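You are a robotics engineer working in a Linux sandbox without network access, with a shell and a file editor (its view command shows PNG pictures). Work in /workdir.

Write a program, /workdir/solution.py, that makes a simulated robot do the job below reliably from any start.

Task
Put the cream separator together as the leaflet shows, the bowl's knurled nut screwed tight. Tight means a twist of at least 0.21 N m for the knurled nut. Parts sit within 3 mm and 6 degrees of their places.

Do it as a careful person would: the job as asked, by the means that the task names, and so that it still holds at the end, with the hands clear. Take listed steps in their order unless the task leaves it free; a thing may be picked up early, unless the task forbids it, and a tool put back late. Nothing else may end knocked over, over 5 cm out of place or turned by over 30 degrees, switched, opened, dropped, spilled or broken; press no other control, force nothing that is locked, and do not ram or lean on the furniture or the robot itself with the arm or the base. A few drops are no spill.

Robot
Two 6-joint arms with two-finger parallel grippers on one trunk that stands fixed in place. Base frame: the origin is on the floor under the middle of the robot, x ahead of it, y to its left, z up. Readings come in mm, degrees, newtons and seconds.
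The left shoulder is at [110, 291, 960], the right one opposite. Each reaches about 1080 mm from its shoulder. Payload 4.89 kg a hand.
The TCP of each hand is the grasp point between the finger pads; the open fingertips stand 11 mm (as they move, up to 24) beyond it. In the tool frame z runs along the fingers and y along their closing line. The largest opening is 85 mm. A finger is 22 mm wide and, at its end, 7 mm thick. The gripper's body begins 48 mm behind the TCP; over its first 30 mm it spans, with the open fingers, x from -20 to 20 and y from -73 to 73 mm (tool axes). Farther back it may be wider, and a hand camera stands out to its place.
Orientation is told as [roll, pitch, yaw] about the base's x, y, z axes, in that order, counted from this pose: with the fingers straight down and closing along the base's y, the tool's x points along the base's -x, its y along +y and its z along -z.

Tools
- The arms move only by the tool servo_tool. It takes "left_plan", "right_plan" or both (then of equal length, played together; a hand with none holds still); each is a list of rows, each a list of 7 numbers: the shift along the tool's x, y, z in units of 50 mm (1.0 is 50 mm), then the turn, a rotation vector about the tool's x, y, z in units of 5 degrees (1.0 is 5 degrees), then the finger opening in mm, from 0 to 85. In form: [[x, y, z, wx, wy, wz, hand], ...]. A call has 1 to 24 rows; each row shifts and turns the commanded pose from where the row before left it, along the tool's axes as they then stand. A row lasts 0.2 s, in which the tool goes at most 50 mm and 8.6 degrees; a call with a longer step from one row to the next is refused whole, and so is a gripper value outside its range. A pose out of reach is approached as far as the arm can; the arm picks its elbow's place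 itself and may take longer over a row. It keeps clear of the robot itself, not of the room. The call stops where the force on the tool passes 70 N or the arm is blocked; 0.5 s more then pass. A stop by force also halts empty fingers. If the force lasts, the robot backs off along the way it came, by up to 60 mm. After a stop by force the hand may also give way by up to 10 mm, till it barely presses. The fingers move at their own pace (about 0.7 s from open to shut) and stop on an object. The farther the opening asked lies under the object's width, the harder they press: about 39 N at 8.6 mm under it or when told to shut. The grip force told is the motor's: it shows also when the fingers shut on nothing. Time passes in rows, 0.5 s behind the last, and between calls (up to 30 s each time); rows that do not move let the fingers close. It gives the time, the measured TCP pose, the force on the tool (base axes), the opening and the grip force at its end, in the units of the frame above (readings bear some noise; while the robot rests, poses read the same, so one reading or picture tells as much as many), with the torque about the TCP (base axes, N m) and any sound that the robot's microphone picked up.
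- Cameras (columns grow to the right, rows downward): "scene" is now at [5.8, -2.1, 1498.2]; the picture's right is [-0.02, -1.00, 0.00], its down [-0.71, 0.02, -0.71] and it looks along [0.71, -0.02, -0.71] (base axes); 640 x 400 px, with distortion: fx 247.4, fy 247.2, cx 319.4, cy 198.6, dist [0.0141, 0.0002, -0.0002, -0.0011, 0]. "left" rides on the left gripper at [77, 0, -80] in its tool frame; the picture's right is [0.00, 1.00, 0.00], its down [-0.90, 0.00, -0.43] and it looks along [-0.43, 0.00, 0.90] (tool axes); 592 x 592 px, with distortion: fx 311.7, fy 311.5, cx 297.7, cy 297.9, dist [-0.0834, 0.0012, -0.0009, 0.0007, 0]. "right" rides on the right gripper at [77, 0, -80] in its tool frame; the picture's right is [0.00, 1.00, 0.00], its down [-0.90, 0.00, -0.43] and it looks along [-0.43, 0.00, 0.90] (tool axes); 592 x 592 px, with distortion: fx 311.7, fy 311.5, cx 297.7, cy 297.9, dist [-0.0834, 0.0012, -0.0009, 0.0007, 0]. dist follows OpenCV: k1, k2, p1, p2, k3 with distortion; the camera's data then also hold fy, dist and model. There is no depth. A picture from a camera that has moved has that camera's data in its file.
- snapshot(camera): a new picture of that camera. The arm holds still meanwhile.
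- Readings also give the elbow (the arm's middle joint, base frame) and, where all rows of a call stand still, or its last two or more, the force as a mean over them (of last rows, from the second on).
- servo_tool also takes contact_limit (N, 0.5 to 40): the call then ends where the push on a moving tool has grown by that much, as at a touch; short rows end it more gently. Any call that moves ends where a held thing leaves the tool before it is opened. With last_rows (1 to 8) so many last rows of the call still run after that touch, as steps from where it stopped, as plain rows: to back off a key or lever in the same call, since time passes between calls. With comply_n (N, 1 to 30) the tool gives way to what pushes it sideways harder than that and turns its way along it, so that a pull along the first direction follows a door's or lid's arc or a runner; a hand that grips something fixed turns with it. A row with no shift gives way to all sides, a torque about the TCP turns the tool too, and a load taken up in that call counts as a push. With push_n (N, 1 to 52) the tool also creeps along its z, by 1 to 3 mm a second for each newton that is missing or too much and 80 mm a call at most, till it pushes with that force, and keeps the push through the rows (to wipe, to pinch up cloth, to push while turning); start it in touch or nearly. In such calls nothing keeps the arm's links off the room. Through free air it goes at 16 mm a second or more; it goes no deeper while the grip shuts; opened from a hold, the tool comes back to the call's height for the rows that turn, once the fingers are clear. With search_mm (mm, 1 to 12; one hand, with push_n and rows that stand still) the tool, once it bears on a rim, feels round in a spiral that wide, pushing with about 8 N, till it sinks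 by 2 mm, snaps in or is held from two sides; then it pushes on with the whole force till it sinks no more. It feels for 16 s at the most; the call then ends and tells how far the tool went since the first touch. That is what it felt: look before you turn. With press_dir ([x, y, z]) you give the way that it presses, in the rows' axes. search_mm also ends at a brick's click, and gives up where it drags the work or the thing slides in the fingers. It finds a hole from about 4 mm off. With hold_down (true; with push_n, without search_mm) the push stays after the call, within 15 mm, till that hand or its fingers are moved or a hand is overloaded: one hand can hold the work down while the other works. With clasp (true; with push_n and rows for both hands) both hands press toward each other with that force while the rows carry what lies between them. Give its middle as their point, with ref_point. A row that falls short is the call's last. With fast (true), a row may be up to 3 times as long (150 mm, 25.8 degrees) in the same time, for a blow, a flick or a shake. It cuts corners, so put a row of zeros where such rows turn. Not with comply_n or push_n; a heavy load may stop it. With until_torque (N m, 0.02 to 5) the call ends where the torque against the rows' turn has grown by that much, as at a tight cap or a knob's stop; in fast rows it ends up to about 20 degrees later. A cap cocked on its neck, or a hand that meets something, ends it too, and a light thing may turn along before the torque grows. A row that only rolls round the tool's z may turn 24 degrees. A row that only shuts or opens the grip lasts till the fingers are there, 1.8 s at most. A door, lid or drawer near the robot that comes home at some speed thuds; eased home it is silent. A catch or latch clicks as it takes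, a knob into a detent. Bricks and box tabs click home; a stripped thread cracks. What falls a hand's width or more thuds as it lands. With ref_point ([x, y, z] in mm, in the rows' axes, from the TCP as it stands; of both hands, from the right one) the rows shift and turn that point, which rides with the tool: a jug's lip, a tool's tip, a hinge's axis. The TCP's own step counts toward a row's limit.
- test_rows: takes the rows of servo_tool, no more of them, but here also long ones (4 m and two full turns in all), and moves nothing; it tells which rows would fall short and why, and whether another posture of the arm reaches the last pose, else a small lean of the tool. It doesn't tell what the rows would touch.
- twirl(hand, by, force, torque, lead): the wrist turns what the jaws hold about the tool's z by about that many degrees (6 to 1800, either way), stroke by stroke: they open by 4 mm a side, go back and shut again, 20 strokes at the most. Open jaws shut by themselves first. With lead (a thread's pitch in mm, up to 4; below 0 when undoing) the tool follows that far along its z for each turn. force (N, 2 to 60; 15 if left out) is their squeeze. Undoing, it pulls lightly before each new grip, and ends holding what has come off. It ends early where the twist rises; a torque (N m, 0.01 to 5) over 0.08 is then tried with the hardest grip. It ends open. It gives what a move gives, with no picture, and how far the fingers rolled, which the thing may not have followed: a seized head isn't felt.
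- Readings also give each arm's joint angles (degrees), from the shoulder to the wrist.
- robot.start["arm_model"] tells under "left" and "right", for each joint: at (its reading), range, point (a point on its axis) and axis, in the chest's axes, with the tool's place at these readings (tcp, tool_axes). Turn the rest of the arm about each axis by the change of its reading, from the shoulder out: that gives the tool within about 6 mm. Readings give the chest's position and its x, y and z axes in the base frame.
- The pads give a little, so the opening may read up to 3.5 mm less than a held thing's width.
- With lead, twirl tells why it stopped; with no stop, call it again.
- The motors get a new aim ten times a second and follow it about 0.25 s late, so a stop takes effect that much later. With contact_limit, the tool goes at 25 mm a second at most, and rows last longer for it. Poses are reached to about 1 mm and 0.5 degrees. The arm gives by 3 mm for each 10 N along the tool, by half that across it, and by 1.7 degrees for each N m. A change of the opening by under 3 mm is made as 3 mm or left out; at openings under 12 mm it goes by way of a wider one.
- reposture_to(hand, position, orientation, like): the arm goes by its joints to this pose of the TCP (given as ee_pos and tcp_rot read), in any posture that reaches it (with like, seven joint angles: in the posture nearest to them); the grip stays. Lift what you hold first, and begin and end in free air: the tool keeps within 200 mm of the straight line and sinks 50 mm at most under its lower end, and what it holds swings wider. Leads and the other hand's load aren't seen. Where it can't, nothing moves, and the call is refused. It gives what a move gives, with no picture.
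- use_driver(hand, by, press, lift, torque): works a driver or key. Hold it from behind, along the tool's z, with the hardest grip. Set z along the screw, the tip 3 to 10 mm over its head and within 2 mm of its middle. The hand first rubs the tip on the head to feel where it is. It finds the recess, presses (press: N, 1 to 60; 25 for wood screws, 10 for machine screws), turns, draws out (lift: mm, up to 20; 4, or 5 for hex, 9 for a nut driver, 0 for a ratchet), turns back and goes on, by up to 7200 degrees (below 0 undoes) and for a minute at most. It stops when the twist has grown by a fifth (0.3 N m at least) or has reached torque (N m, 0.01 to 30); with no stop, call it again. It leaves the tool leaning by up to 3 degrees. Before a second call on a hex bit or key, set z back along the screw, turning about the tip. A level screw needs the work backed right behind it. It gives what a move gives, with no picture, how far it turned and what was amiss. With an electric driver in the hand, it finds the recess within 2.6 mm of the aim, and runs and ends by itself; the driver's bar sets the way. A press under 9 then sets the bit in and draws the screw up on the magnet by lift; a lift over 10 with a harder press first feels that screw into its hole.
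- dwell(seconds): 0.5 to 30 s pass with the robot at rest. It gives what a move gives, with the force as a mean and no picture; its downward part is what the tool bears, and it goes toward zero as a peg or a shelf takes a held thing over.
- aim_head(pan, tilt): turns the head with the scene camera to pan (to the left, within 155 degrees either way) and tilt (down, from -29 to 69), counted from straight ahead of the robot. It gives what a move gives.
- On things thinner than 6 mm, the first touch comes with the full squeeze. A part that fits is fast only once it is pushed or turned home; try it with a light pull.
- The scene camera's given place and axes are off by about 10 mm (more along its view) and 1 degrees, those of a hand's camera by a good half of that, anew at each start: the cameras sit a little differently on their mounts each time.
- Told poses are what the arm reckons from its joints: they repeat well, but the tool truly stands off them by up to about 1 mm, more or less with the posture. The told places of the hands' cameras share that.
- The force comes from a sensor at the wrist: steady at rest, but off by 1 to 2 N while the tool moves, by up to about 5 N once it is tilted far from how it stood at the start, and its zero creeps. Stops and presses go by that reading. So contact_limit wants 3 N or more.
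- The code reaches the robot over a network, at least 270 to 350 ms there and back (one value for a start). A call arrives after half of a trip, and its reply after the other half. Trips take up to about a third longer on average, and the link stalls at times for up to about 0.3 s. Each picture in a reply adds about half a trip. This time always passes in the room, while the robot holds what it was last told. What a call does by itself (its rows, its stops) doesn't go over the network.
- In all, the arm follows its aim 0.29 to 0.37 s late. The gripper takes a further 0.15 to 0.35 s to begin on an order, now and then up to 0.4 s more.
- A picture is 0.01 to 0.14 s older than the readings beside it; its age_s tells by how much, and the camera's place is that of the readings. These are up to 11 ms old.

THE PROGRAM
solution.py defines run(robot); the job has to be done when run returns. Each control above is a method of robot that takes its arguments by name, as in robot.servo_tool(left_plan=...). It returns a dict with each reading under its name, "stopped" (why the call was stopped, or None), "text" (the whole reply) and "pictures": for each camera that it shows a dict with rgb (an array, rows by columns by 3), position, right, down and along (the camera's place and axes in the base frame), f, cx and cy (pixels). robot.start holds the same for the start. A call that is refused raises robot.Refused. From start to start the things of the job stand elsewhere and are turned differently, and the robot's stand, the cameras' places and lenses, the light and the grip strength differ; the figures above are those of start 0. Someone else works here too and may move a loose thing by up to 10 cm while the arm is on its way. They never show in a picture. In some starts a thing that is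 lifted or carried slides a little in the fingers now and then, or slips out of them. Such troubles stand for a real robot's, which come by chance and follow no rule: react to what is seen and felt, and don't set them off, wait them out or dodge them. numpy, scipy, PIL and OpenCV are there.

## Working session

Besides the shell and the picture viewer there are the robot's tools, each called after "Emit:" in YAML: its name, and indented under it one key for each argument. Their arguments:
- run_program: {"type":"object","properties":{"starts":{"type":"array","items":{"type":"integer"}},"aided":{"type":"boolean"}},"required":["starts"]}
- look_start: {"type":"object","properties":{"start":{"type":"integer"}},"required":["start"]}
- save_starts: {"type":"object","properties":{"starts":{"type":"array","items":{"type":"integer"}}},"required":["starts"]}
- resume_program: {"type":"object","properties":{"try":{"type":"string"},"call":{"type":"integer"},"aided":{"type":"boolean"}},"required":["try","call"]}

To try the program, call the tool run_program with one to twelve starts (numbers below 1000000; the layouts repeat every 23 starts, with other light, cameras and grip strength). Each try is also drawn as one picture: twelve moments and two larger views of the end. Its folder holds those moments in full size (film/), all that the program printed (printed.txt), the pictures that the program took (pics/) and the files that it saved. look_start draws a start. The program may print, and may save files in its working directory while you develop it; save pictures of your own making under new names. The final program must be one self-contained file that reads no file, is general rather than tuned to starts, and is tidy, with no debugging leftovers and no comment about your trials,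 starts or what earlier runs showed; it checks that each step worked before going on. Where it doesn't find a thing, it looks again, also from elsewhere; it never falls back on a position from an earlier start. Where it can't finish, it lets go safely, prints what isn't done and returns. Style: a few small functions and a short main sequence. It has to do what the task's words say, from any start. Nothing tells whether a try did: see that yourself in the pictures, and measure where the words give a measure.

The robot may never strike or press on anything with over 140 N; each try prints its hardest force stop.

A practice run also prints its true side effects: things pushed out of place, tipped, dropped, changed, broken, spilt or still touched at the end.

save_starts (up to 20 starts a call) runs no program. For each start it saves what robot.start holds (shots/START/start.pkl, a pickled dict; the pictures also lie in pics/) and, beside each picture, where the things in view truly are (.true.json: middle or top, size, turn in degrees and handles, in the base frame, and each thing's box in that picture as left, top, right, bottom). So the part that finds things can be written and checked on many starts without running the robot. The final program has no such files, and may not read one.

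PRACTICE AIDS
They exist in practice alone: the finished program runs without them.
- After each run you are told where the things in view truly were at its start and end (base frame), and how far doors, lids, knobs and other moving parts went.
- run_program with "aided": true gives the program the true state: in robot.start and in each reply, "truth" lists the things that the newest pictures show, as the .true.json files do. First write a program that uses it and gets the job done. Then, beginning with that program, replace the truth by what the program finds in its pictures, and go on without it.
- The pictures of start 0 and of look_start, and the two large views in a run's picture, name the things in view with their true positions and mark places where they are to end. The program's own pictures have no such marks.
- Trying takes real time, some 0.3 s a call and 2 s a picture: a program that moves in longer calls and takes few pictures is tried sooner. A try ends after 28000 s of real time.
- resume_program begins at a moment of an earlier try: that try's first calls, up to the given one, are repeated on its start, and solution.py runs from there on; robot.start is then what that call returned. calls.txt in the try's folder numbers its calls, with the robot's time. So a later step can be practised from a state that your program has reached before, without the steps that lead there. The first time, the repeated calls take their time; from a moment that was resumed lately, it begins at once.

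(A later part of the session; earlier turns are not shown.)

```bash
cd /workdir; cat src/50_hands.py; cat dev/lg.sh dev/hook.py dev/exp.py res.sh build.sh; cat dev/lab.json
```

```text
# ---------------------------------------------------------------- planning a move

@dataclass
class Grip:
    """The width between the pads, where they bear on a part and how far the fingertips reach past that place."""
    width: float
    height: float
    depth: float
    floor: float
    play: float
    offset: float = 0.0
    roll: float = 0.0
    press: float = 0.0

    def tool(self, yaw, lean, side=0):
        """The tool's pose in the part's frame, with the fingertips no lower than the floor."""
        axes = tool_axes(yaw, lean, -self.roll * side)
        tips = self.height * UP + side * self.offset * towards(yaw + 90) + self.depth * axes[:, 2]
        if self.press and lean:
            tips += 8 * towards(yaw)
        tool = Pose(tips - fingertip(self.width) * axes[:, 2], axes)
        return tool.shifted(max(self.floor - self.lowest(tool), 0) * UP)

    def lowest(self, tool):
        """The height of the lowest corner of the fingertips."""
        return tool.apply(fingertip(self.width) * UP)[2] - np.abs(tool.R[2, :2]) @ [11, self.width / 2 + 7]


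GRIPS = {BASE: Grip(17.6, 62, 14, 35, 20), SEAL: Grip(6, 2, 4.5, -8, 9, 31.8, 15), DISC: Grip(56, 1, 4, -8, 12),
         TOP_DISC: Grip(25, 26, 7, 18, 16), HOOD: Grip(34, 49, 8, 40, 18), NUT: Grip(31.6, 8, 6, 1.5, 14),
         SKIM: Grip(4.5, 55, 5, 45, 10, 60.3), CREAM: Grip(4.8, 42, 7, 28, 12, 60.3),
         CHAMBER: Grip(59.2, 32, 12, 14, 16), FLOAT: Grip(12.8, 25, 7, 17.5, 10),
         TANK: Grip(7.5, 88, 14, 62, 20, 84.6, 13)}
FLAT_GRIPS = {DISC: Grip(56, 1, 1, 3, 6, press=25), SEAL: Grip(6, 2, 1, 3, 10, 31.8, press=10)}
GIRTH_GRIPS = {shape: Grip(2 * shape.radius, height, 8, -np.inf, 15)
               for shape, height in {BASE: 5, DISC: 1, TOP_DISC: 1, HOOD: 11, NUT: 6, FLOAT: 6}.items()}
BOWL_GRIP, PIPE_GRIP = Grip(68, 12, 9, -5, 17), Grip(18.5, 0, 8, -8, 30)
CAMERA_BOX = np.array([(x, y, z) for x, z in ((58, -66), (71, -72), (85, -79), (98, -85), (105, -115))
                       for y in (-24, 0, 24)])
FLANGE, NUT_DOWN, CEILING = 850.0, 906.5, 1250.0
PITCH, TWIST = 1.5, 0.35


def hull(opening):
    """Points on the outside of the gripper, its camera and the wrist, in the tool's frame."""
    half, tip = opening / 2, fingertip(opening)
    corners = np.array([(11, half, tip), (11, half + 7, tip), (11, half + 9, tip - 20), (13, half + 14, tip - 38),
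                        (18, half / 2 + 48, -45), (20, half / 4 + 63, -72), (35, 38, -100), (42, 42, -230)])
    side = np.vstack([np.linspace(a, b, 3 + int(abs(a[2] - b[2]) / 15)) for a, b in zip(corners, corners[1:])])
    body = [side * [a, b, 1] for a, b in product((-1, 0, 1), (-1, 1))] + [side[-12:] * [a, 0, 1] for a in (-1, 1)]
    return np.vstack(body + [CAMERA_BOX, circle(50, -128, 12), list(product((-20, 0, 20), (-25, 0, 25), (-48,)))])


def peg_grasps(peg):
    """The lying peg is taken by its head or, to be laid elsewhere, by its shaft."""
    grips = [(along, Grip(11.5, 0, 4.5, 0, 9, roll=12)) for along in (25, 50, 75)]
    if not peg.fallen:
        grips.append((110, Grip(14.2 if abs(peg.pose.R[2, 0]) > 0.5 else 37.4, 2, 8, 0, 10)))
    for (along, grip), flip, lean, side in product(grips, (0, 180), range(-60, 46, 5), (-1, 0, 1)):
        place = peg.pose.apply(along * UP)
        if grip.roll or not side:
            tool = replace(grip, floor=TABLE + 1 - place[2]).tool(heading(peg.pose.R[:, 2]) + flip, lean, side)
            yield abs(lean) / 3 + 8 * abs(side), grip, tool.shifted(place)


def head_grasps(peg):
    """A peg that stands up is taken by its head."""
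    for yaw, lean in product(range(0, 360, 90), range(-50, 51, 10)):
        grip = Grip(37.4 if yaw % 180 else 14.2, 110, 8, 0, 10)
        yield abs(lean) / 5, grip, peg.pose @ grip.tool(yaw, lean)


def fallen_grasps(thing):
    """A fallen part is taken from any side, where it is usually held or round its widest place."""
    usual, ground = GRIPS[thing.shape], max(thing.skin[:, 2].min(), TABLE)
    ways = [(usual, lean) for lean in (range(-45, 46, 15) if usual.offset else range(-90, 91, 10))]
    if thing.shape in GIRTH_GRIPS:
        ways += [(GIRTH_GRIPS[thing.shape], lean) for lean in range(50, 311, 10)]
    for (grip, lean), side, yaw in product(ways, (-1, 1) if usual.offset else (0,), range(0, 360, 15)):
        tool = thing.pose @ grip.tool(yaw, lean, side)
        sunk = max(ground + 0.5 - grip.lowest(tool), 0)
        if sunk < min(grip.depth - 2, 5):
            cost = angle_between(tool.R[:, 2], -UP) / 3 + 40 * abs(tool.R[2, 1]) + 2 * sunk
            yield cost, grip, tool.shifted(sunk * UP)


def standing_grasps(thing):
    """A standing part is taken from above; a thin one that lies flat, with the very tips of the fingers."""
    flat = thing.shape in FLAT_GRIPS and thing.pose.p[2] < BOARD + 4
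    grip = (FLAT_GRIPS if flat else GRIPS)[thing.shape]
    leans = (0, 10, 20) if flat else (0, 6, 12, 18, 24, 30, 38, 45)
    for lean, side, yaw in product(leans, (-1, 1) if grip.offset else (0,), range(0, 360, 10)):
        yield lean * (4 if flat else 1), grip, thing.pose @ grip.tool(yaw, lean, side)


def grasps(thing):
    """Ways to take a thing, as (cost, grip, tool pose)."""
    if thing.shape is PEG:
        return peg_grasps(thing) if thing.tilt > 60 else head_grasps(thing)
    return fallen_grasps(thing) if thing.fallen else standing_grasps(thing)


@dataclass
class Plan:
    """How an arm is to take a thing and bring it to a goal; held is the thing's pose in the tool's frame."""
    arm: Arm
    thing: Thing
    grip: Grip
    held: Pose
    goal: Pose
    cost: float

    def tool(self, pose):
        return pose @ self.held.inverse()

    @property
    def carried(self):
        return Thing(self.thing.shape, self.arm.pose @ self.held)

    @property
    def gripped(self):
        return -3.5 < self.arm.width - self.grip.width < 3


def strain(arm, tool, rise):
    """How awkward a pose is for an arm; infinite where it cannot take it and rise from it."""
    if tool.R[2, 2] > -0.3 or tool.apply(CAMERA_BOX)[:, 2].min() < TABLE + 10 or tool.p[1] * arm.sign < -350:
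        return np.inf
    spare = arm.spare(tool.shifted(rise * UP))
    spare = min(spare, arm.spare(tool)) if spare > 3 else spare
    twist = abs(wrap(heading(tool.R[:, 1]) - 90 - arm.bearing(tool.p)))
    return max(20 - spare, 0) + twist / 15 if spare > 3 else np.inf


def crowding(arm, bench, tool, opening, but):
    """How near the hand and the arm come to other things; infinite where they would touch."""
    points = hull(opening)
    gap = min(bench.clearance(tool.apply(points), but), bench.clearance(arm.links(tool)) - 55,
              tool.apply(points[points[:, 2] < -30])[:, 2].min() - TABLE)
    return 2 * max(12 - gap, 0) if gap > 1.5 else np.inf


def rises_clear(arm, bench, tool, load, but):
    """Whether the hand gets past the tower when it rises from here, though the arm has to draw it in."""
    top = max(thing.skin[:, 2].max() for thing in bench.stack) + 80
    return all(bench.clearance(pose.apply(load), but) > 8 for pose in arm.column(tool, tool.p[2] + 60, top)
               if apart(pose.p, tool.p) > 3)


def hindrance(plan, bench, pose):
    """How much other things are in the way of a plan's hand when the thing has this pose."""
    tool, opening = plan.tool(pose), plan.grip.width + plan.grip.play
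    cost = crowding(plan.arm, bench, tool, opening, plan.thing)
    load = np.vstack([hull(opening), Thing(plan.thing.shape, plan.held).skin])
    return cost if cost < np.inf and rises_clear(plan.arm, bench, tool, load, plan.thing) else np.inf


def staleness(arm, bench, tool):
    """A way that was tried in vain counts against those like it."""
    return 15 * sum(other is arm and np.linalg.norm(turn_vector(axes.T @ tool.R)) < 25 for other, axes in bench.tried)


def plan_move(arms, bench, thing, goals, rise=45):
    """The easiest way to take a thing and to bring it down from rise mm above one of goals(grip, held)."""
    def ending(goal):
        askew = 0 if thing.shape is PEG else angle_between(goal.R[:, 2], UP)
        return replace(plan, goal=goal, cost=plan.cost + askew + strain(arm, plan.tool(goal), rise))

    lift = 45 if thing.middle[2] < TABLE + 70 else rise
    ways = [(cost + strain(arm, tool, lift), arm, grip, tool) for cost, grip, tool in grasps(thing) for arm in arms]
    best = Plan(None, thing, None, None, None, np.inf)
    for cost, arm, grip, tool in sorted(ways, key=lambda way: way[0]):
        if cost >= best.cost:
            break
        plan = Plan(arm, thing, grip, tool.inverse() @ thing.pose, None, cost + staleness(arm, bench, tool))
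        plans = sorted(map(ending, goals(grip, plan.held)), key=lambda some: some.cost)[:6]
        taking = hindrance(plan, bench, thing.pose) if plans and plans[0].cost < best.cost else np.inf
        for plan in plans:
            plan.cost += taking
            if plan.cost < best.cost and apart(plan.goal.p, bench.housing.pose.p) > 50:
                plan.cost += hindrance(plan, bench, plan.goal)
            best = plan if plan.cost < best.cost else best
    return best if best.arm else None


def plan_seating(arms, bench, thing, seat):
    """A plan that brings a thing to its seat, held from above and so that the camera sees it."""
    def goals(grip, held):
        least, most = (0.48, 0.83) if thing.shape is PEG else (-0.3, 0.72)
        fits = least < -held.R[0, 2] < most and held.R[2, 2] < 0 and not (thing.shape is PEG and grip.roll)
        return bench.goals(seat) if fits else []
    return plan_move(arms, bench, thing, goals, seat.entry + 12 - seat.height)


def resting_places(bench, thing):
    """Poses for a thing on free parts of the table, the roomiest and handiest first."""
    poses = []
    for x, y, yaw in product(range(640, 900, 40), range(-520, 560, 40), range(0, 360, 30)):
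        if thing.shape is PEG:
            pose = lying_peg(np.array([x, y]), yaw, abs(thing.pose.R[2, 0]) > 0.5)
        elif yaw == 0 or thing.shape in PIPES:
            pose = upright(x, y, TABLE, yaw)
        else:
            continue
        skin = Thing(thing.shape, pose).skin
        room = min(bench.clearance(skin), bench.lookup(bench.inland, skin).min(),
                   apart(pose.p, bench.housing.pose.p) - 170, *(apart(pose.p, place) - 90 for place in bench.used))
        if room > 15:
            poses.append((apart(pose.p, thing.pose.p) / 10 - min(room, 70 if thing.fallen else 45), pose))
    return [pose for _, pose in sorted(poses, key=lambda pair: pair[0])]


def lowered(shape, axes, gap):
    """The pose of a part in this attitude with its middle over the origin and its lowest point gap mm high."""
    tipped = Thing(shape, Pose(0 * UP, axes))
    return tipped.pose.shifted((gap - tipped.skin[:, 2].min()) * UP - tipped.middle * [1, 1, 0])


def ways_down(thing, place, held):
    """The poses in which a thing so held may be put down at a place: upright, or else askew, to fall upright."""
    shape, fingers, poses = thing.shape, held.R[2], []
    if shape is PEG:
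        return [place, place @ upright(0, 0, 0, 180)]
    tilts = {max(angle_between(fingers, -UP) - lean, 0) for lean in (range(30, 71, 10) if thing.fallen else (90,))}
    for tilt in (tilt for tilt in tilts if tilt < 0.8 * heading([0.42 * shape.height, shape.radius])):
        pose = lowered(shape, turn(tilt * unit(np.cross(fingers, -UP))), 8 * (tilt > 0))
        lift = max(12 - (pose @ held.inverse()).apply(CAMERA_BOX)[:, 2].min(), 0)
        yaws = range(0, 1 if shape in PIPES else 360, 20) if lift < 22 * (tilt > 0) + 1 else ()
        poses += [place @ upright(0, 0, lift, yaw) @ pose for yaw in yaws]
    return poses


def handy_places(arms, bench, thing, seat):
    """A few places, well apart, from which a thing at rest could be taken to its seat."""
    later, places = bench.ahead_of(seat) if seat in TOWER else bench, []
    for rank, place in enumerate(resting_places(bench, thing)[:400]):
        if len(places) < 12 and all(apart(place.p, other.p) > 80 for other in places):
            onward = plan_seating(arms, later, Thing(thing.shape, place), seat)
            if onward and onward.cost < 25 + rank / 4:
                places.append(place)
                yield place


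def plan_shift(arms, bench, thing, seat):
    """A plan that lays a thing where it can be taken for its seat; failing that, where it can be turned over."""
    def setting_down(room, thing, place):
        return plan_move(arms, room, thing, lambda grip, held: ways_down(thing, place, held))

    others, places = bench.without(thing), []
    for place in handy_places(arms, others, thing, seat):
        if plan := setting_down(bench, thing, place):
            return plan
        places.append(place)
    for place in places[:6] if thing.fallen else ():
        poses = [place @ upright(0, 0, 0, yaw) @ lowered(thing.shape, thing.pose.R, 1) for yaw in range(0, 360, 30)]
        plan = plan_move(arms, bench, thing, lambda grip, held: poses)
        if plan and setting_down(others, Thing(thing.shape, plan.goal), place):
            return plan
    return None


def plan_clearing(arms, bench, thing):
    """A plan that shifts the neighbour that keeps the hands from a thing."""
    def within_grasp(room):
        return plan_move(arms, room, thing, lambda grip, held: [thing.pose])

    near = [other for other in bench.loose if other is not thing and other.shape.rest == TABLE
            and apart(other.skin, thing.middle).min() < 150]
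    for other in [] if within_grasp(bench) else sorted(near, key=lambda other: apart(other.middle, thing.middle)):
        if within_grasp(bench.without(other)):
            return plan_shift(arms, bench, other, next(seat for seat in BOWL + TOWER if seat.shape is other.shape))
    return None


def strokes(arm, thing):
    """Strokes of the shut fingers through a thing's place: its shift, and the tool's poses from first to last."""
    offsets, ground = thing.skin - thing.middle, np.r_[thing.middle[:2], max(thing.skin[:, 2].min(), TABLE)]
    for lean, twist in product((0, 25, 45, 60), (-90, 0, 90)):
        tool = Pose(0 * UP, tool_axes(arm.bearing(ground), lean) @ turn(twist * UP))
        tool = (tool @ upright(0, 0, -fingertip(0))).shifted(ground + (2 + np.abs(tool.R[2, :2]) @ [11, 7]) * UP)
        for way, side in product(range(0, 360, 20), (-0.6, 0, 0.6)):
            along, across = towards(way), towards(way + 90)
            start = tool.shifted(side * (offsets @ across).max() * across)
            yield 40 * along, [start.shifted(reach * along) for reach in ((offsets @ along).min() - 17, 0, 20)]


def plan_nudge(arms, bench, thing):
    """The arm and the stroke that best push a thing out into the open."""
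    def scope(shift):
        skin = thing.skin + shift
        room = min(bench.clearance(skin, thing), bench.lookup(bench.inland, skin).min() - 20, 30)
        return 2 * room - abs(skin[:, 0].mean() - 760) / 3

    def effort(arm, stroke):
        return max(strain(arm, tool, 45) for tool in stroke) + staleness(arm, bench, stroke[0])

    ways = [(effort(arm, stroke) - scope(shift), arm, stroke) for arm in arms for shift, stroke in strokes(arm, thing)]
    least, best = np.inf, (None, None)
    for cost, arm, stroke in sorted(ways, key=lambda way: way[0]):
        if cost >= least:
            break
        cost += max(crowding(arm, bench, tool, 0, but) for tool, but in zip(stroke, (None, thing, thing))) / 2
        if cost < least and rises_clear(arm, bench, stroke[0], hull(0), thing):
            least, best = cost, (arm, stroke)
    return best
#!/bin/bash
# lg.sh RUN FROMCALL TOCALL [width]
f=/workdir/runs/$1/log.txt
awk -v a=$2 -v b=$3 '/^  #[0-9]/{n=substr($1,2)+0} n>=a&&n<=b' $f | grep -v "stock\| snap " | sed -E 's/ servo//; s/ t[0-9.]+//; s/ M\[[^]]*\]//; s/np.float64//g; s/stopped in row ([0-9]+) \([a-z ]*\): /STOP\1 /; s/the force on the tool changed by as much.*/touch/; s/; the commanded.*//; s/.contact_limit./cl/; s/(\.[0-9][0-9])[0-9]+/\1/g; s/, /,/g' | cut -c1-${4:-170}


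import pickle, io, json, os, sys, time, traceback
np.set_printoptions(precision=2, suppress=True, linewidth=200)
_LOG = open('log.txt', 'a')
def log(*a): print(*a, file=_LOG, flush=True)
class Spy:
    def __init__(s, robot, n=0): s.r = robot; s.start = robot.start; s.Refused = robot.Refused; s.n = n; s.last = dict(robot.start); s.seen = {}
    def __getattr__(s, name):
        def call(**kw):
            r = getattr(s.r, name)(**kw); s.n += 1
            side = kw.get('hand') or kw.get('camera') or ('left' if 'left_plan' in kw else 'right')
            if name == 'snapshot':
                p = r['pictures'][side]
                if side != 'scene':
                    pickle.dump((side, {k: v for k, v in p.items() if k != 'rgb'}, cv2.imencode('.png', p['rgb'])[1], {k: v for k, v in s.last.items() if k != 'pictures'}), open(f'v{s.n:04d}.pkl', 'wb'))
                log(f'  #{s.n} snap {side}')
            elif side + '_ee_pos' in r:
                s.last.update(r); o = {k: v for k, v in kw.items() if 'plan' not in k}
                extra = [l[:230] for l in r['text'].split('\n') if not l.startswith(('left', 'right', 'time', 'chest', 'head')) and not (r['stopped'] and r['stopped'][:30] in l)]
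                log(f"  #{s.n} {name[:5]} {side[0]} t{r['time']} {r[side+'_ee_pos']} {r[side+'_tcp_rot']} F{r[side+'_force']} M{r[side+'_moment']} w{r[side+'_grip_width']} g{r[side+'_gripper_force']}", o or '', (r['stopped'] or '')[:110], extra or '')
            if r.get('truth') and name == 'snapshot':
                T = r['truth']; T = T['things'] if isinstance(T, dict) else T
                for nm in {t['name'] for t in T}: s.seen[nm] = [t for t in T if t['name'] == nm]
                with open('truth.txt', 'a') as f: print(json.dumps([s.n, [(t['name'], t.get('centre'), t.get('tilt'), t.get('yaw')) for t in T]]), file=f)
            return r
        return call
class _P(pickle.Pickler):
    def persistent_id(s, o):
        if isinstance(o, Spy): return ('robot',)
        if isinstance(o, Shape): return ('shape', o.name)
        if isinstance(o, type) and globals().get(o.__name__) is o and o.__module__ == Pose.__module__: return ('class', o.__name__)
def save_state(robot, state, tag):
    with open(f'state_{robot.n:04d}.pkl', 'wb') as f: _P(f).dump(state)
    log(f'=== {tag} state at call {robot.n}')
def load_state(robot, path):
    class U(pickle.Unpickler):
        def persistent_load(s, i):
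            if i[0] == 'robot': return robot
            if i[0] == 'class': return globals()[i[1]]
            return next(v for v in globals().values() if isinstance(v, Shape) and v.name == i[1])
    return U(open(path, 'rb')).load()
RESUME = None
SURVEY_ONLY = False
LAB = True
_run, _survey, _persist, _travel, _leaflet, _find = run, survey, persist, travel, leaflet, find
_count = [0, 0]
_drop = {'due': None}
def survey(arms):
    robot = arms[0].robot
    if RESUME:
        robot.n = int(RESUME[-8:-4]); state = load_state(robot, RESUME); arms[:] = state[0]; bench = state[1]
        _count[1] = state[2]
        for arm in arms: arm.read(robot.start)
        return bench
    bench = _survey(arms)
    log([a.mount for a in arms], bench.facing)
    log([(t.shape.name, t.pose.p[:2].round(1).tolist()) for t in bench.loose])
    save_state(robot, (arms, bench, 0), 'survey')
    if SURVEY_ONLY: raise Trouble(f'survey {len(bench.loose)} {bench.facing:.1f}')
    return bench
def leaflet():
    steps = _leaflet()
    if LAB and _drop['mode'] == 'bowl':
        BOWL[8].height = 853.4
        steps = steps[:4] + steps[8:12]
    if LAB and _drop['mode'] == 'tower':
        steps = steps[12:]
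    return steps
def travel(arm, bench, goal):
    if not (arm.hold and _drop['due']): return _travel(arm, bench, goal)
    share, _drop['due'], whole = _drop['due'], None, arm.follow
    def follow(way, **kw):
        far = np.cumsum([np.linalg.norm(b.p - a.p) for a, b in zip([arm.pose] + way, way)])
        k = max(int(np.searchsorted(far, share * far[-1])), 1); shut = arm.opening
        if k > 2: whole(way[:k - 2])
        arm.opening = arm.hold.grip.width + 24
        whole(way[max(k - 2, 0):k + 1]); log('DROP', arm.hold.thing.shape.name, round(share, 2), arm.hold.carried.middle)
        arm.grip(shut)
        return False
    arm.follow = follow
    try: _travel(arm, bench, goal)
    finally: del arm.follow
_release = release
def release(plan, top):
    if LAB and plan.thing.shape is PEG and plan.goal.p[2] > 900 and _drop.pop('tip', False):
        arm = plan.arm; tip = upright(*plan.goal.p); a = _drop['rng'].uniform(0, 360)
        arm.move(tip @ Pose(0 * UP, turn(3.2 * towards(a))) @ tip.inverse() @ arm.pose, step=2.0); log('TIPPED', round(a))
    _release(plan, top)
def find(arms, bench, shape):
    n = arms[0].robot.n; t0 = time.process_time(); _find(arms, bench, shape); things = bench.at_hand(shape)
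    if arms[0].robot.n > n:
        log('FOUND', shape.name, [(t.middle.round(1).tolist(), round(t.tilt)) for t in things[:2]], 'cpu', round(time.process_time() - t0))
        log('TRUE', [(t['centre'], t['tilt'], t['yaw']) for t in arms[0].robot.seen.get(shape.name, [])])
        save_state(arms[0].robot, (arms, bench, _count[0] - 1), 'found')
def persist(step, arms, bench, *details):
    _count[0] += 1
    if _count[0] <= _count[1]: return
    n = arms[0].robot.n
    if LAB and step in (install, build_up) and not RESUME and _drop['mode'] != 'none' and _drop['rng'].random() < _drop['p']: _drop['due'] = _drop['rng'].uniform(0.1, 0.97)
    try: _persist(step, arms, bench, *details)
    except Trouble:
        if not LAB or step not in (install, build_up) or details[0].shape in (BASE, SKIM, CREAM, CHAMBER, TANK): raise
        log('=== FAILED', details[0].shape.name); print('FAILED', details[0].shape.name); recover(arms, bench)
        if details[0].shape is DISC: COUNTS[DISC] -= max(bench.missing(DISC), 0)
    if arms[0].robot.n > n: save_state(arms[0].robot, (arms, bench, _count[0]), step.__name__ + ' ' + ' '.join(d.shape.name for d in details))
def run(robot):
    seed = int(abs(robot.start['left_ee_pos'][0] * 10) + abs(robot.start['right_ee_pos'][1] * 10))
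    lab = json.load(open('/workdir/dev/lab.json')); mode = lab['modes'][seed % len(lab['modes'])]
    _drop.update(rng=np.random.default_rng(seed), mode=mode, p=lab[mode], tip=(seed // 2) % 2 < lab['tip'])
    if RESUME and LAB: _drop['mode'] = open(os.path.dirname(RESUME) + '/log.txt').readline().split()[1]
    log('MODE', _drop['mode'])
    try: _run(Spy(robot))
    except Exception as e: log(traceback.format_exc()); print('CRASH', repr(e))
#!/bin/bash
# res.sh RUNPREFIX CALL : build dev to resume from that state ; res.sh : fresh
cd /workdir
if [ -n "$1" ]; then p=$(ls -d /workdir/runs/$1*/state_$(printf %04d $2).pkl); sed -i "1s|.*|RESUME = '$p'|" dev/exp.py; else sed -i "1s|.*|RESUME = None|" dev/exp.py; fi
head -1 dev/exp.py; ./build.sh dev
#!/bin/bash
cd /workdir
if [ "$1" = dev ]; then cat src/*.py dev/hook.py dev/exp.py > solution.py; else cat src/*.py | grep -v '#DBG$' > solution.py; fi
python3 -m py_compile solution.py
{"modes": ["bowl", "tower"], "bowl": 0.7, "tower": 0.5, "tip": 1}
```

```bash
cd /workdir; grep -n "put \|sits\|MISHAP\|DROP\|===\|FOUND\|TRUE\|hold \|guide" runs/027_start1/log.txt | sed -E 's/np.float64//g' | cut -c1-200 | head -90
```

```text
61:=== survey state at call 35
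74:hold skim milk spout [-0.33 -0.98  0.34] [0.05 0.19 0.55] 0.83 1.0 0.5
77:DROP skim milk spout 0.32 [706.65 -69.49 911.53]
79:MISHAP the hand lost its load or did not get through
91:FOUND skim milk spout [([763.5, -148.5, 777.0], 0)] cpu 5
92:TRUE [([763.0, -109.0, 777.0], 0, -89.0)]
93:=== found state at call 56
108:hold skim milk spout [ 0.59 -0.84 -0.15] [-0.2  -0.02 -0.33] 0.79 1.0 0.51
111:hold skim milk spout [-0.12 -0.34 -0.02] [-0.31  0.01  0.07] 0.8 1.0 0.51
112:  guide housing [-0.39 -0.28  0.  ] 0.94 0.33
119:put skim milk spout [750.22 100.47 817.75] over seat 0.2 short -4 [0.1 0.3 0.6]
125:sits skim milk spout [0.18 0.05 0.32] [0.03 0.17 0.  ] 0.91 1.0 0.96
131:=== build_up skim milk spout state at call 84
144:hold cream spout [-1.1  -0.19 -0.36] [0.45 0.71 0.02] 0.59 1.0 0.46
147:hold cream spout [-1.36 -1.98  0.63] [-0.5   0.94  2.91] 0.63 0.83 0.45
148:  guide skim milk spout [ 0.22 -1.1  -0.  ] 0.93 0.42
152:put cream spout [749.62 100.1  873.75] over seat 0.7 short -4 [ 0.3 -0.3  0.2]
158:sits cream spout [-0.09  1.37 -0.04] [-0.02 -0.07  0.  ] 0.85 0.95 0.91
185:=== build_up cream spout state at call 125
197:hold float chamber [0.12 0.26 0.04] [-0.07  0.28 -0.01] 0.75 1.0 0.76
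201:hold float chamber [-0.02  0.06  0.04] [0.06 0.03 0.  ] 0.73 1.0 0.76
202:  guide cream spout [-1.61  1.21  0.  ] 0.86 0.13
205:put float chamber [749.89 100.72 915.88] over seat -0.1 short -4 [ 0.4 -0.2  0.8]
211:sits float chamber [-0.01 -0.3   0.11] [-0.    0.17  0.02] 0.92 1.0 1.0
212:=== build_up float chamber state at call 144
224:hold float [-0.07 -0.09  0.45] [ 1.11 -1.53 -0.  ] 0.45 0.8 0.79
227:DROP float 0.2 [1000.35   20.47  877.84]
229:MISHAP the hand lost its load or did not get through
240:FOUND float [([1002.7, 19.6, 756.0], 0)] cpu 2
241:TRUE [([1003.0, 20.0, 756.0], 0, 164.0)]
242:=== found state at call 165
252:hold float [0.52 0.32 0.13] [ 0.78 -1.09 -0.01] 0.48 1.0 0.77
256:hold float [-0.42 -0.4  -0.12] [-0.33  0.21  0.  ] 0.53 0.75 0.77
257:  guide float chamber [ 0.19 -0.2  -0.  ] 0.73 0.8
261:put float [750.13 100.42 927.29] over seat 0.2 short -4 [ 1.2 -0.5 -0.2]
267:sits float [ 0.68 -1.09 -1.43] [ 0.55  1.59 -0.  ] 0.6 0.75 0.41
268:=== build_up float state at call 183
282:hold milk tank [ 4.29  2.47 -0.73] [0.2  0.39 4.61] 0.91 1.0 0.47
285:DROP milk tank 0.69 [797.7  -59.75 994.4 ]
287:MISHAP the hand lost its load or did not get through
299:FOUND milk tank [([781.5, -71.1, 791.4], 0)] cpu 3
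300:TRUE [([782.0, -71.0, 791.0], 0, 139.0)]
301:=== found state at call 207
314:hold milk tank [-0.88 -1.94 -1.71] [-0.67  0.8  -0.49] 0.74 0.9 0.46
318:hold milk tank [ 0.1  -0.08 -0.13] [-0.09 -0.01 -0.02] 0.87 1.0 0.46
319:  guide float chamber [-1.95 -2.06 -0.  ] 0.91 0.15
324:put milk tank [749.68 100.51 963.69] over seat 12.7 short -4 [ 0.7  0.3 -0.9]
327:hold milk tank [-0.01  0.28  0.21] [ 0.15 -0.02  0.04] 0.86 1.0 0.46
328:  guide float chamber [-2.12 -2.03 -0.  ] 0.78 0.15
333:put milk tank [751.76  99.58 958.  ] over seat 6.5 short -4 [ 0.4 -0.2 -0.5]
336:hold milk tank [-3.17  2.08  1.3 ] [1.08 1.47 0.58] 0.85 1.0 0.46
337:  guide float chamber [1.28 0.75 0.  ] 0.87 0.14
342:put milk tank [749.39  97.89 948.81] over seat -3.1 short -4 [-0.5 -2.5  1.5]
348:sits milk tank [-1.19  0.93  5.47] [ 1.34  0.37 -0.09] 0.33 0.85 0.93
351:sits milk tank [1.19 1.69 3.13] [ 1.74 -0.44  0.29] 0.37 0.98 0.91
354:sits milk tank [1.08 1.85 2.98] [ 2.01 -0.52  0.63] 0.37 0.92 0.9
382:=== build_up milk tank state at call 268
395:hold tap peg [ 0.62  0.12 -0.67] [0.33 0.68 0.16] 0.98 0.78 0.9
398:DROP tap peg 0.26 [654.36 362.52 852.76]
400:MISHAP the hand lost its load or did not get through
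419:FOUND tap peg [([635.6, 396.3, 757.2], 88)] cpu 9
420:TRUE [([636.0, 396.0, 756.0], 90, -86.0)]
421:=== found state at call 291
472:FOUND tap peg [([722.7, 377.2, 746.7], 89)] cpu 16
473:TRUE [([723.0, 382.0, 756.0], 90, -102.0)]
474:=== found state at call 327
475:MISHAP there is no way to take the tap peg
499:FOUND necked top disc [([864.6, 241.3, 778.8], 0)] cpu 8
500:TRUE [([865.0, 241.0, 778.0], 0, -103.0)]
501:=== found state at call 345
522:FOUND rubber seal [([883.3, 324.2, 766.2], 0)] cpu 8
523:TRUE [([883.0, 324.0, 766.0], 0, -102.0)]
524:=== found state at call 361
589:FOUND cone disc [] cpu 54
590:TRUE [([699.0, 277.0, 771.0], 0, -103.0), ([717.0, 358.0, 771.0], 1, -102.0), ([735.0, 442.0, 771.0], 0, -102.0), ([782.0, 259.0, 771.0], 1, -103.0), ([800.0, 342.0, 771.0], 0, -102.0), ([818.0, 4
591:=== found state at call 406
654:FOUND tap peg [] cpu 41
655:TRUE [([723.0, 382.0, 756.0], 90, -102.0)]
656:=== found state at call 442
657:MISHAP the tap peg is not to be found
720:FOUND cone disc [([782.0, 259.6, 771.6], 0), ([699.2, 278.0, 772.1], 0)] cpu 41
721:TRUE [([699.0, 277.0, 771.0], 0, -103.0), ([717.0, 358.0, 771.0], 1, -102.0), ([735.0, 442.0, 771.0], 0, -102.0), ([782.0, 259.0, 771.0], 1, -103.0), ([800.0, 342.0, 771.0], 0, -102.0), ([818.0, 4
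722:=== found state at call 489
779:FOUND tap peg [] cpu 37
780:TRUE [([723.0, 382.0, 756.0], 90, -102.0)]
781:=== found state at call 525
782:MISHAP the tap peg is not to be found
843:FOUND tap peg [] cpu 42
844:TRUE [([723.0, 382.0, 756.0], 90, -102.0)]
845:=== found state at call 564
```

```bash
cd /workdir; grep -n "put \|sits\|MISHAP\|DROP\|===\|FOUND\|TRUE\|hold \|guide" runs/027_start6/log.txt | sed -E 's/np.float64//g' | cut -c1-200 | head -120
```

```text
69:=== survey state at call 35
80:hold tap peg [-0.51  2.1  -0.51] [-1.68 -0.44 -0.41] 0.69 0.9 0.33
84:hold tap peg [-0.38 -0.    0.76] [ 0.   -0.05  0.  ] 0.77 0.9 0.3
90:=== make_way tap peg state at call 51
102:hold skim milk spout [ 0.12 -2.71 -0.58] [-0.13  0.22  1.94] 0.73 1.0 0.46
105:DROP skim milk spout 0.13 [ 663.56 -172.65  848.52]
107:MISHAP the hand lost its load or did not get through
121:FOUND skim milk spout [([652.8, -202.4, 777.0], 0)] cpu 4
122:TRUE [([642.0, -241.0, 777.0], 0, 74.0)]
123:=== found state at call 73
134:hold skim milk spout [-0.86  0.15  0.22] [-0.28 -0.08 -0.4 ] 0.89 1.0 0.59
138:hold skim milk spout [ 0.22 -0.6  -0.46] [-0.23 -0.2   0.18] 0.81 1.0 0.59
139:  guide housing [0.1  0.11 0.  ] 0.71 0.36
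144:put skim milk spout [749.89  -0.44 816.67] over seat -0.6 short -4 [-0.1 -0.2  1.3]
150:sits skim milk spout [-0.51 -0.02  0.41] [0.   0.19 0.  ] 0.99 1.0 0.96
156:=== build_up skim milk spout state at call 96
171:hold cream spout [ 2.44 -0.73  0.29] [-0.08 -0.35 -2.44] 0.77 0.92 0.49
174:DROP cream spout 0.84 [771.54 -43.89 936.28]
176:MISHAP the hand lost its load or did not get through
198:FOUND cream spout [([776.7, -141.2, 802.1], 90)] cpu 19
199:TRUE [([741.0, -131.0, 787.0], 90, 165.0)]
200:=== found state at call 126
212:hold cream spout [ 2.7  -1.73  1.06] [-1.38 -1.41  1.17] 0.24 0.0 0.81
213:MISHAP the cream spout is not seen in the hand
233:FOUND cream spout [([798.4, -241.6, 765.0], 0)] cpu 2
234:TRUE [([838.0, -244.0, 765.0], 0, -3.0)]
235:=== found state at call 153
247:hold cream spout [-0.93  0.86  0.07] [ 0.54 -0.08 -0.  ] 0.75 0.87 0.63
250:hold cream spout [-0.    0.67  0.54] [ 0.45 -0.01 -0.09] 0.76 0.87 0.63
251:  guide skim milk spout [-1.66  1.1   0.  ] 0.9 0.43
255:put cream spout [749.07  -0.21 874.63] over seat 1.5 short -4 [1.2 0.6 0.7]
261:sits cream spout [-0.34 -0.21  0.51] [-0.15 -0.18  0.02] 0.86 1.0 0.91
272:=== build_up cream spout state at call 179
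282:MISHAP the float chamber did not come up
293:FOUND float chamber [([698.8, -429.4, 763.6], 0)] cpu 3
294:TRUE [([699.0, -429.0, 763.0], 0, 77.0)]
295:=== found state at call 195
306:hold float chamber [-0.29 -0.13  0.23] [-0.23  0.23  0.  ] 0.77 1.0 0.74
308:MISHAP the hand lost its load or did not get through
319:FOUND float chamber [([737.4, -200.5, 763.6], 0)] cpu 2
320:TRUE [([737.0, -200.0, 763.0], 0, 80.0)]
321:=== found state at call 213
332:hold float chamber [-0.06 -0.05  0.1 ] [-0.25  0.07  0.  ] 0.81 1.0 0.76
336:hold float chamber [0.02 0.01 0.01] [-0.08  0.05  0.  ] 0.71 1.0 0.75
337:  guide cream spout [0.61 0.45 0.  ] 0.47 0.12
342:put float chamber [748.94  -0.23 916.11] over seat 0.1 short -4 [ 0.8  0.2 -0.6]
348:sits float chamber [ 0.14  0.16 -0.03] [-0.17  0.07 -0.01] 0.92 1.0 1.0
349:=== build_up float chamber state at call 233
364:hold float [-0.51  0.2  -0.61] [ 0.59  1.04 -0.  ] 0.8 0.75 0.65
367:DROP float 0.83 [701.89  10.01 999.21]
369:MISHAP the hand lost its load or did not get through
396:FOUND float [] cpu 3
397:TRUE [([-1062.0, 206.0, 14.0], 132, -88.0)]
398:=== found state at call 272
399:MISHAP the float is not to be found
428:FOUND float [] cpu 3
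429:TRUE [([-1062.0, 206.0, 14.0], 132, -88.0)]
430:=== found state at call 298
431:MISHAP the float is not to be found
459:FOUND float [] cpu 3
460:TRUE [([-1062.0, 206.0, 14.0], 132, -88.0)]
461:=== found state at call 323
462:MISHAP the float is not to be found
490:FOUND float [] cpu 3
491:TRUE [([-1062.0, 206.0, 14.0], 132, -88.0)]
492:=== found state at call 348
493:MISHAP the float is not to be found
521:FOUND float [] cpu 3
522:TRUE [([-1062.0, 206.0, 14.0], 132, -88.0)]
523:=== found state at call 373
524:MISHAP the float is not to be found
553:FOUND float [] cpu 3
554:TRUE [([-1062.0, 206.0, 14.0], 132, -88.0)]
555:=== found state at call 399
556:MISHAP the float is not to be found
584:FOUND float [] cpu 3
585:TRUE [([-1062.0, 206.0, 14.0], 132, -88.0)]
586:=== found state at call 424
587:MISHAP the float is not to be found
616:FOUND float [] cpu 3
617:TRUE [([-1062.0, 206.0, 14.0], 132, -88.0)]
618:=== found state at call 450
619:MISHAP the float is not to be found
647:FOUND float [] cpu 3
648:TRUE [([-1062.0, 206.0, 14.0], 132, -88.0)]
649:=== found state at call 475
650:MISHAP the float is not to be found
678:FOUND float [] cpu 3
679:TRUE [([-1062.0, 206.0, 14.0], 132, -88.0)]
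680:=== found state at call 500
681:MISHAP the float is not to be found
710:FOUND float [] cpu 3
711:TRUE [([-1062.0, 206.0, 14.0], 132, -88.0)]
712:=== found state at call 526
713:MISHAP the float is not to be found
714:=== FAILED float
719:=== build_up float state at call 530
744:FOUND float [] cpu 3
745:TRUE [([-1062.0, 206.0, 14.0], 132, -88.0)]
746:=== found state at call 552
758:hold milk tank [-0.14  0.7  -0.3 ] [-0.01 -0.03 -0.12] 0.88 1.0 0.6
761:DROP milk tank 0.69 [ 782.34 -127.28  994.57]
763:MISHAP the hand lost its load or did not get through
774:FOUND milk tank [([775.3, -168.5, 791.4], 0)] cpu 3
775:TRUE [([775.0, -168.0, 791.0], 0, -140.0)]
776:=== found state at call 573
801:FOUND float [] cpu 3
802:TRUE [([-1062.0, 206.0, 14.0], 132, -88.0)]
803:=== found state at call 595
815:hold milk tank [-2.68 -1.83 -1.3 ] [-0.44 -1.2   1.06] 0.87 1.0 0.52
819:hold milk tank [-0.03  0.02  0.09] [-0.03 -0.05  0.02] 0.85 1.0 0.52
820:  guide float chamber [-1.24 -1.68 -0.  ] 0.94 0.14
823:put milk tank [748.87  -0.29 962.3 ] over seat 11.4 short -4 [ 0.2  0.2 -2. ]
826:hold milk tank [-0.1  -0.04  0.15] [0.01 0.1  0.  ] 0.83 1.0 0.52
827:  guide float chamber [-1.32 -1.75 -0.  ] 0.97 0.14
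832:put milk tank [749.12  -0.95 952.11] over seat -1.8 short -4 [ 0.6  0.4 -0.6]
838:sits milk tank [-1.8   1.52  2.81] [1.24 0.69 0.09] 0.4 1.0 0.94
882:FOUND float [] cpu 2
883:TRUE [([-1062.0, 206.0, 14.0], 132, -88.0)]
884:=== found state at call 659
```

```bash
cd /workdir; dev/lg.sh 027_start1 205 270 220; cat dev/tr.py | head -20; python3 dev/tr.py 027_start1 120 268 "milk tank" "float chamber" "cream spout" "skim milk spout" float | tail -40
```

```text
  #205 r [809.2,-76.8,988.0] [-0.1,-15.3,126.0] F[-0.1,-0.4,-0.4] w85.3 g0.0   
  #206 r [810.1,-76.3,984.7] [0.1,-14.9,126.5] F[-0.2,0.4,-0.4] w85.3 g0.1 {cl: 10}  
FOUND milk tank [([781.5,-71.1,791.4],0)] cpu 3
TRUE [([782.0,-71.0,791.0],0,139.0)]
=== found state at call 207
plan milk tank left 0 -40.00 [13. -0. -0.] -> -29.91 [13. -0. -0.] [750.04 100.89 951.  ] 0 cost 0 7.5
  #208 r [497.9,-478.2,1101.0] [-0.1,-0.1,-0.2] F[0.3,0.3,-0.2] w85.3 g0.0   
  #209 l [725.8,-137.7,902.5] [12.9,0.0,-40.1] F[0.2,0.5,0.7] w85.3 g0.1   
  #210 l [725.9,-137.5,902.6] [12.9,0.0,-40.1] F[0.2,0.2,0.4] w85.3 g0.0   
  #211 l [725.6,-137.5,896.4] [12.9,0.0,-40.1] F[0.4,0.2,0.9] w85.3 g0.0 {cl: 10}  
spot milk tank [781.49 -71.11 740.  ] [-0.04  0.01  0.  ] 0.89 0.95 0.93
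  #213 l [725.6,-137.6,896.6] [12.9,0.0,-40.0] F[-0.5,0.1,0.5] w27.9 g0.1   
  #214 l [725.8,-137.7,838.5] [12.9,0.0,-40.0] F[0.0,0.5,0.9] w27.9 g0.1 {cl: 5}  
  #215 l [725.7,-137.6,838.6] [12.8,0.0,-40.0] F[-0.2,1.0,1.2] w8.0 g24.0   
  #216 l [725.8,-137.6,868.3] [13.1,0.0,-40.0] F[-0.1,-0.3,-2.8] w8.0 g23.9   
hold milk tank [-0.88 -1.94 -1.71] [-0.67  0.8  -0.49] 0.74 0.9 0.46
  #218 l [705.9,25.6,1082.7] [13.8,-0.2,-29.3] F[-0.2,-0.3,-2.1] w8.0 g23.6   
  #219 l [707.4,26.0,1072.6] [13.9,-0.2,-29.3] F[-0.2,-0.3,-1.7] w8.0 g23.9 {cl: 10}  
hold milk tank [ 0.1  -0.08 -0.13] [-0.09 -0.01 -0.02] 0.87 1.0 0.46
  guide float chamber [-1.95 -2.06 -0.  ] 0.91 0.15
  #221 l [706.3,25.8,1067.1] [13.9,-0.3,-29.3] F[0.3,0.3,-2.1] w8.0 g24.1 {cl: 8}  
  #222 l [707.3,24.9,1066.3] [13.9,0.1,-29.8] F[-0.2,0.4,-1.6] w8.0 g23.9 {cl: 8}  
  #223 l [706.6,25.6,1067.2] [13.8,-0.3,-29.3] F[0.4,0.1,-2.1] w8.0 g24.2 {cl: 8}  
  #224 l [706.3,25.7,1062.5] [13.9,-0.3,-29.3] F[0.7,0.3,-0.9] w8.0 g23.9 {cl: 4} STOP7 touch
put milk tank [749.68 100.51 963.69] over seat 12.7 short -4 [ 0.7  0.3 -0.9]
  #225 l [706.8,25.3,1070.3] [13.9,0.0,-29.3] F[-0.6,0.2,-2.1] w8.0 g23.8   
hold milk tank [-0.01  0.28  0.21] [ 0.15 -0.02  0.04] 0.86 1.0 0.46
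  guide float chamber [-2.12 -2.03 -0.  ] 0.78 0.15
  #227 l [706.8,25.6,1067.8] [13.8,-0.4,-29.3] F[-0.6,0.3,-2.1] w8.0 g24.2 {cl: 8}  
  #228 l [706.5,25.2,1062.3] [13.9,-0.4,-29.3] F[0.4,-0.5,-0.5] w8.0 g23.5 {cl: 4} STOP7 touch
  #229 l [707.6,24.6,1056.0] [14.2,-0.1,-30.1] F[0.9,-1.1,3.1] w8.0 g23.6 {'push_n': 6,'search_mm': 3,'press_dir': [0.00,-0.24,0.97]}  ['the left tool went since the first touch: [1.3,-0.1,-6.1]']
  #230 l [707.2,24.8,1056.3] [14.1,-0.2,-30.2] F[0.4,-0.2,-0.5] w8.0 g23.3 {cl: 4} STOP3 touch
put milk tank [751.76  99.58 958.  ] over seat 6.5 short -4 [ 0.4 -0.2 -0.5]
  #231 l [708.2,25.7,1069.6] [13.9,-0.2,-30.2] F[-0.5,-0.8,-2.0] w8.0 g23.6   
hold milk tank [-3.17  2.08  1.3 ] [1.08 1.47 0.58] 0.85 1.0 0.46
  guide float chamber [1.28 0.75 0.  ] 0.87 0.14
  #233 l [706.4,25.6,1066.4] [13.4,-2.1,-30.2] F[0.5,-0.6,-2.5] w8.0 g23.8 {cl: 8}  
  #234 l [706.4,24.9,1053.4] [13.6,-2.1,-30.2] F[0.7,0.1,-1.9] w8.0 g23.7 {cl: 4} STOP13 touch
  #235 l [706.1,22.9,1046.4] [14.0,-1.6,-30.1] F[0.1,-1.4,-0.4] w8.0 g23.5 {'push_n': 6,'search_mm': 3,'press_dir': [0.03,-0.23,0.97]} STOP3 it sank and bears again,or is held from two sides
  #236 l [706.0,22.0,1045.7] [14.2,-1.6,-30.1] F[-0.5,-2.5,1.5] w8.0 g23.8 {cl: 4}  
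put milk tank [749.39  97.89 948.81] over seat -3.1 short -4 [-0.5 -2.5  1.5]
  #237 l [706.1,22.0,1046.0] [14.0,-1.6,-30.1] F[0.3,-0.2,0.2] w27.3 g0.0   
  #238 l [706.2,23.0,1083.3] [14.0,-1.6,-30.1] F[-0.5,-0.1,-0.6] w27.3 g0.0   
  #239 l [706.1,22.9,1113.3] [14.0,-1.7,-30.1] F[-0.7,-0.7,0.4] w85.3 g0.0   
  #240 l [706.1,22.9,1113.3] [14.0,-1.7,-30.1] F[-0.4,-0.6,0.5] w85.3 g0.0   
sits milk tank [-1.19  0.93  5.47] [ 1.34  0.37 -0.09] 0.33 0.85 0.93
  #242 l [749.4,101.3,1103.8] [0.1,-0.1,55.3] F[0.1,0.8,0.4] w85.3 g0.0   
sits milk tank [1.19 1.69 3.13] [ 1.74 -0.44  0.29] 0.37 0.98 0.91
  #244 l [749.8,101.0,1104.1] [-0.1,-0.1,-104.9] F[0.5,-0.3,0.2] w85.3 g0.0   
sits milk tank [1.08 1.85 2.98] [ 2.01 -0.52  0.63] 0.37 0.92 0.9
  #246 l [749.7,241.8,957.5] [0.2,-19.9,-89.8] F[0.1,0.6,-0.7] w85.3 g0.1   
  #247 l [750.4,240.7,941.7] [-0.3,-19.9,-90.1] F[0.2,1.0,-0.2] w85.3 g0.1 {cl: 10}  
  pipe skim milk spout 90.2 by -1.8 0.86
  #249 l [498.7,479.9,1098.8] [0.0,-0.3,-0.1] F[0.0,0.4,-0.6] w85.3 g0.0   
  #250 r [749.0,-40.8,976.6] [0.0,-19.8,90.1] F[-0.2,-1.2,-0.2] w85.3 g0.0   
  #251 r [750.2,-41.7,973.3] [-0.1,-19.9,90.0] F[0.5,-0.7,-0.6] w85.3 g0.0 {cl: 10}  
  pipe cream spout -90.3 by -24.9 0.62
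  #253 r [750.2,-41.7,973.3] [0.0,-20.3,90.0] F[0.1,-0.7,-0.8] w48.3 g0.1   
  #254 r [699.1,-9.4,913.6] [-0.1,-19.7,65.1] F[0.7,-0.9,-0.6] w48.3 g0.0 {cl: 5}  
  #255 r [700.0,-7.0,907.2] [-0.1,-19.7,65.1] F[0.5,-0.4,-0.6] w48.3 g0.1 {cl: 5}  
  #256 r [699.9,-7.0,907.3] [-0.2,-19.7,65.1] F[0.4,-0.2,-1.0] w16.0 g17.2   
  #257 r [746.5,-17.9,907.1] [-0.1,-20.4,88.2] F[-0.9,-1.6,-0.3] w15.5 g16.2 {cl: 8}  
  #258 r [751.1,-18.6,907.5] [0.0,-20.0,90.0] F[-0.3,-2.9,-0.9] w15.5 g16.1 {cl: 8}  
  #259 r [750.8,-17.5,907.0] [0.0,-20.0,90.0] F[0.0,-0.6,-0.8] w48.7 g0.1   
  #260 r [751.3,-41.4,972.8] [0.0,-20.0,90.0] F[0.1,-0.4,-1.1] w48.7 g0.0   
  #261 r [500.3,-481.2,1099.0] [0.2,0.2,0.2] F[0.6,-0.1,-0.9] w48.7 g0.2   
  #262 l [750.5,242.2,956.3] [-0.4,-20.2,-89.5] F[-0.9,1.7,-1.1] w85.3 g0.1   
  #263 l [749.8,241.2,942.8] [0.3,-20.1,-90.2] F[-0.1,1.6,-0.1] w85.3 g0.1 {cl: 10}  
  pipe skim milk spout 88.4 by 2.9 0.87
  #265 l [499.3,478.2,1100.7] [0.4,0.2,0.1] F[0.1,0.2,-0.5] w85.3 g0.1   
  #266 r [751.4,-41.2,977.6] [0.0,-19.9,89.8] F[0.1,-0.7,-0.4] w85.3 g0.0   
  #267 r [750.4,-42.0,973.4] [-0.1,-20.0,90.3] F[-0.1,-0.7,-0.1] w85.3 g0.0 {cl: 10}  
  pipe cream spout -115.2 by 25.3 0.75
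=== build_up milk tank state at call 268
plan tap peg left 89 154.96 [ 0. 35. -0.] -> 0.08 [ -0.   -54.41   0.  ] [751.12 102.74 967.  ] 0 cost 23 37.4
  #269 r [500.1,-480.9,1099.2] [0.1,0.1,0.3] F[0.9,0.5,-0.3] w85.3 g0.0   
  #270 l [601.4,542.0,859.0] [0.1,35.1,154.9] F[0.9,-0.7,-0.4] w85.3 g0.1   
import sys,json
run,a,b=sys.argv[1],int(sys.argv[2]),int(sys.argv[3]);last={}
for l in open(f'/workdir/runs/{run}/truth.txt'):
    n,T=json.loads(l)
    if a<=n<=b:
        o=[]
        for k in sys.argv[4:]:
            v=[([round(x) for x in t[1]],t[2],t[3]) for t in T if k in t[0]]
            if v and v!=last.get(k): o.append((k,v));last[k]=v
        if o: print(n,*o)
121 ('milk tank', [([870, -352, 791], 0, 106.0)]) ('float chamber', [([635, -322, 763], 0, -139.0)]) ('cream spout', [([749, 63, 898], 0, -89.0)]) ('skim milk spout', [([750, 141, 854], 0, -90.0)]) ('float', [([635, -322, 763], 0, -139.0), ([1015, 16, 756], 0, 162.0)])
134 ('float chamber', [([635, -322, 793], 0, -138.0)]) ('float', [([635, -322, 793], 0, -138.0), ([1015, 16, 756], 0, 162.0)])
137 ('float chamber', [([750, 101, 958], 1, -108.0)]) ('float', [([750, 101, 958], 1, -108.0), ([1015, 16, 756], 0, 162.0)])
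144 ('float chamber', [([750, 101, 939], 0, -108.0)]) ('cream spout', [([750, 62, 898], 0, -89.0)]) ('float', [([750, 101, 939], 0, -108.0), ([1015, 16, 756], 0, 162.0)])
153 ('float', [([750, 101, 939], 0, -108.0), ([1015, 16, 786], 0, 162.0)])
161 ('float', [([750, 101, 939], 0, -108.0), ([1003, 20, 756], 0, 164.0)])
172 ('float', [([750, 101, 939], 0, -108.0), ([1003, 19, 786], 0, 164.0)])
175 ('float', [([750, 101, 939], 0, -108.0), ([750, 101, 990], 2, 164.0)])
183 ('float chamber', [([749, 98, 939], 0, -109.0)]) ('cream spout', [([750, 60, 898], 0, -89.0)]) ('skim milk spout', [([750, 140, 854], 0, -90.0)]) ('float', [([749, 98, 939], 0, -109.0), ([749, 98, 943], 0, 164.0)])
194 ('milk tank', [([875, -349, 820], 1, 110.0)])
202 ('milk tank', [([782, -71, 791], 0, 139.0)]) ('float chamber', [([748, 100, 942], 6, -131.0)]) ('cream spout', [([737, 68, 897], 6, -108.0)]) ('skim milk spout', [([750, 142, 854], 0, -91.0)]) ('float', [([748, 100, 942], 6, -131.0), ([748, 96, 946], 6, 140.0)])
217 ('milk tank', [([781, -73, 820], 1, 139.0)]) ('float chamber', [([749, 101, 943], 4, -131.0)]) ('cream spout', [([737, 68, 899], 4, -108.0)]) ('float', [([749, 101, 943], 4, -131.0), ([748, 97, 947], 4, 139.0)])
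220 ('milk tank', [([750, 101, 1025], 0, 149.0)]) ('float chamber', [([748, 98, 942], 6, -139.0)]) ('cream spout', [([731, 69, 897], 6, -116.0)]) ('skim milk spout', [([749, 140, 854], 0, -91.0)]) ('float', [([748, 98, 942], 6, -139.0), ([751, 99, 946], 6, 80.0)])
226 ('milk tank', [([749, 100, 1023], 0, 149.0)])
232 ('milk tank', [([750, 101, 1024], 2, 149.0)]) ('float chamber', [([751, 101, 942], 6, -140.0)]) ('cream spout', [([732, 70, 897], 6, -116.0)]) ('skim milk spout', [([751, 142, 854], 0, -92.0)]) ('float', [([751, 101, 942], 6, -140.0), ([754, 102, 946], 6, 79.0)])
241 ('milk tank', [([751, 97, 1005], 6, 147.0)]) ('float chamber', [([751, 103, 942], 6, -140.0)]) ('cream spout', [([733, 70, 897], 6, -116.0)]) ('float', [([751, 103, 942], 6, -140.0), ([755, 104, 946], 6, 79.0)])
252 ('float', [([751, 103, 942], 6, -140.0)])
264 ('milk tank', [([755, 97, 1005], 6, 174.0)]) ('float chamber', [([753, 103, 943], 6, -113.0)]) ('cream spout', [([751, 66, 897], 6, -90.0)]) ('skim milk spout', [([750, 141, 854], 0, -88.0)]) ('float', [([753, 103, 943], 6, -113.0)])
```

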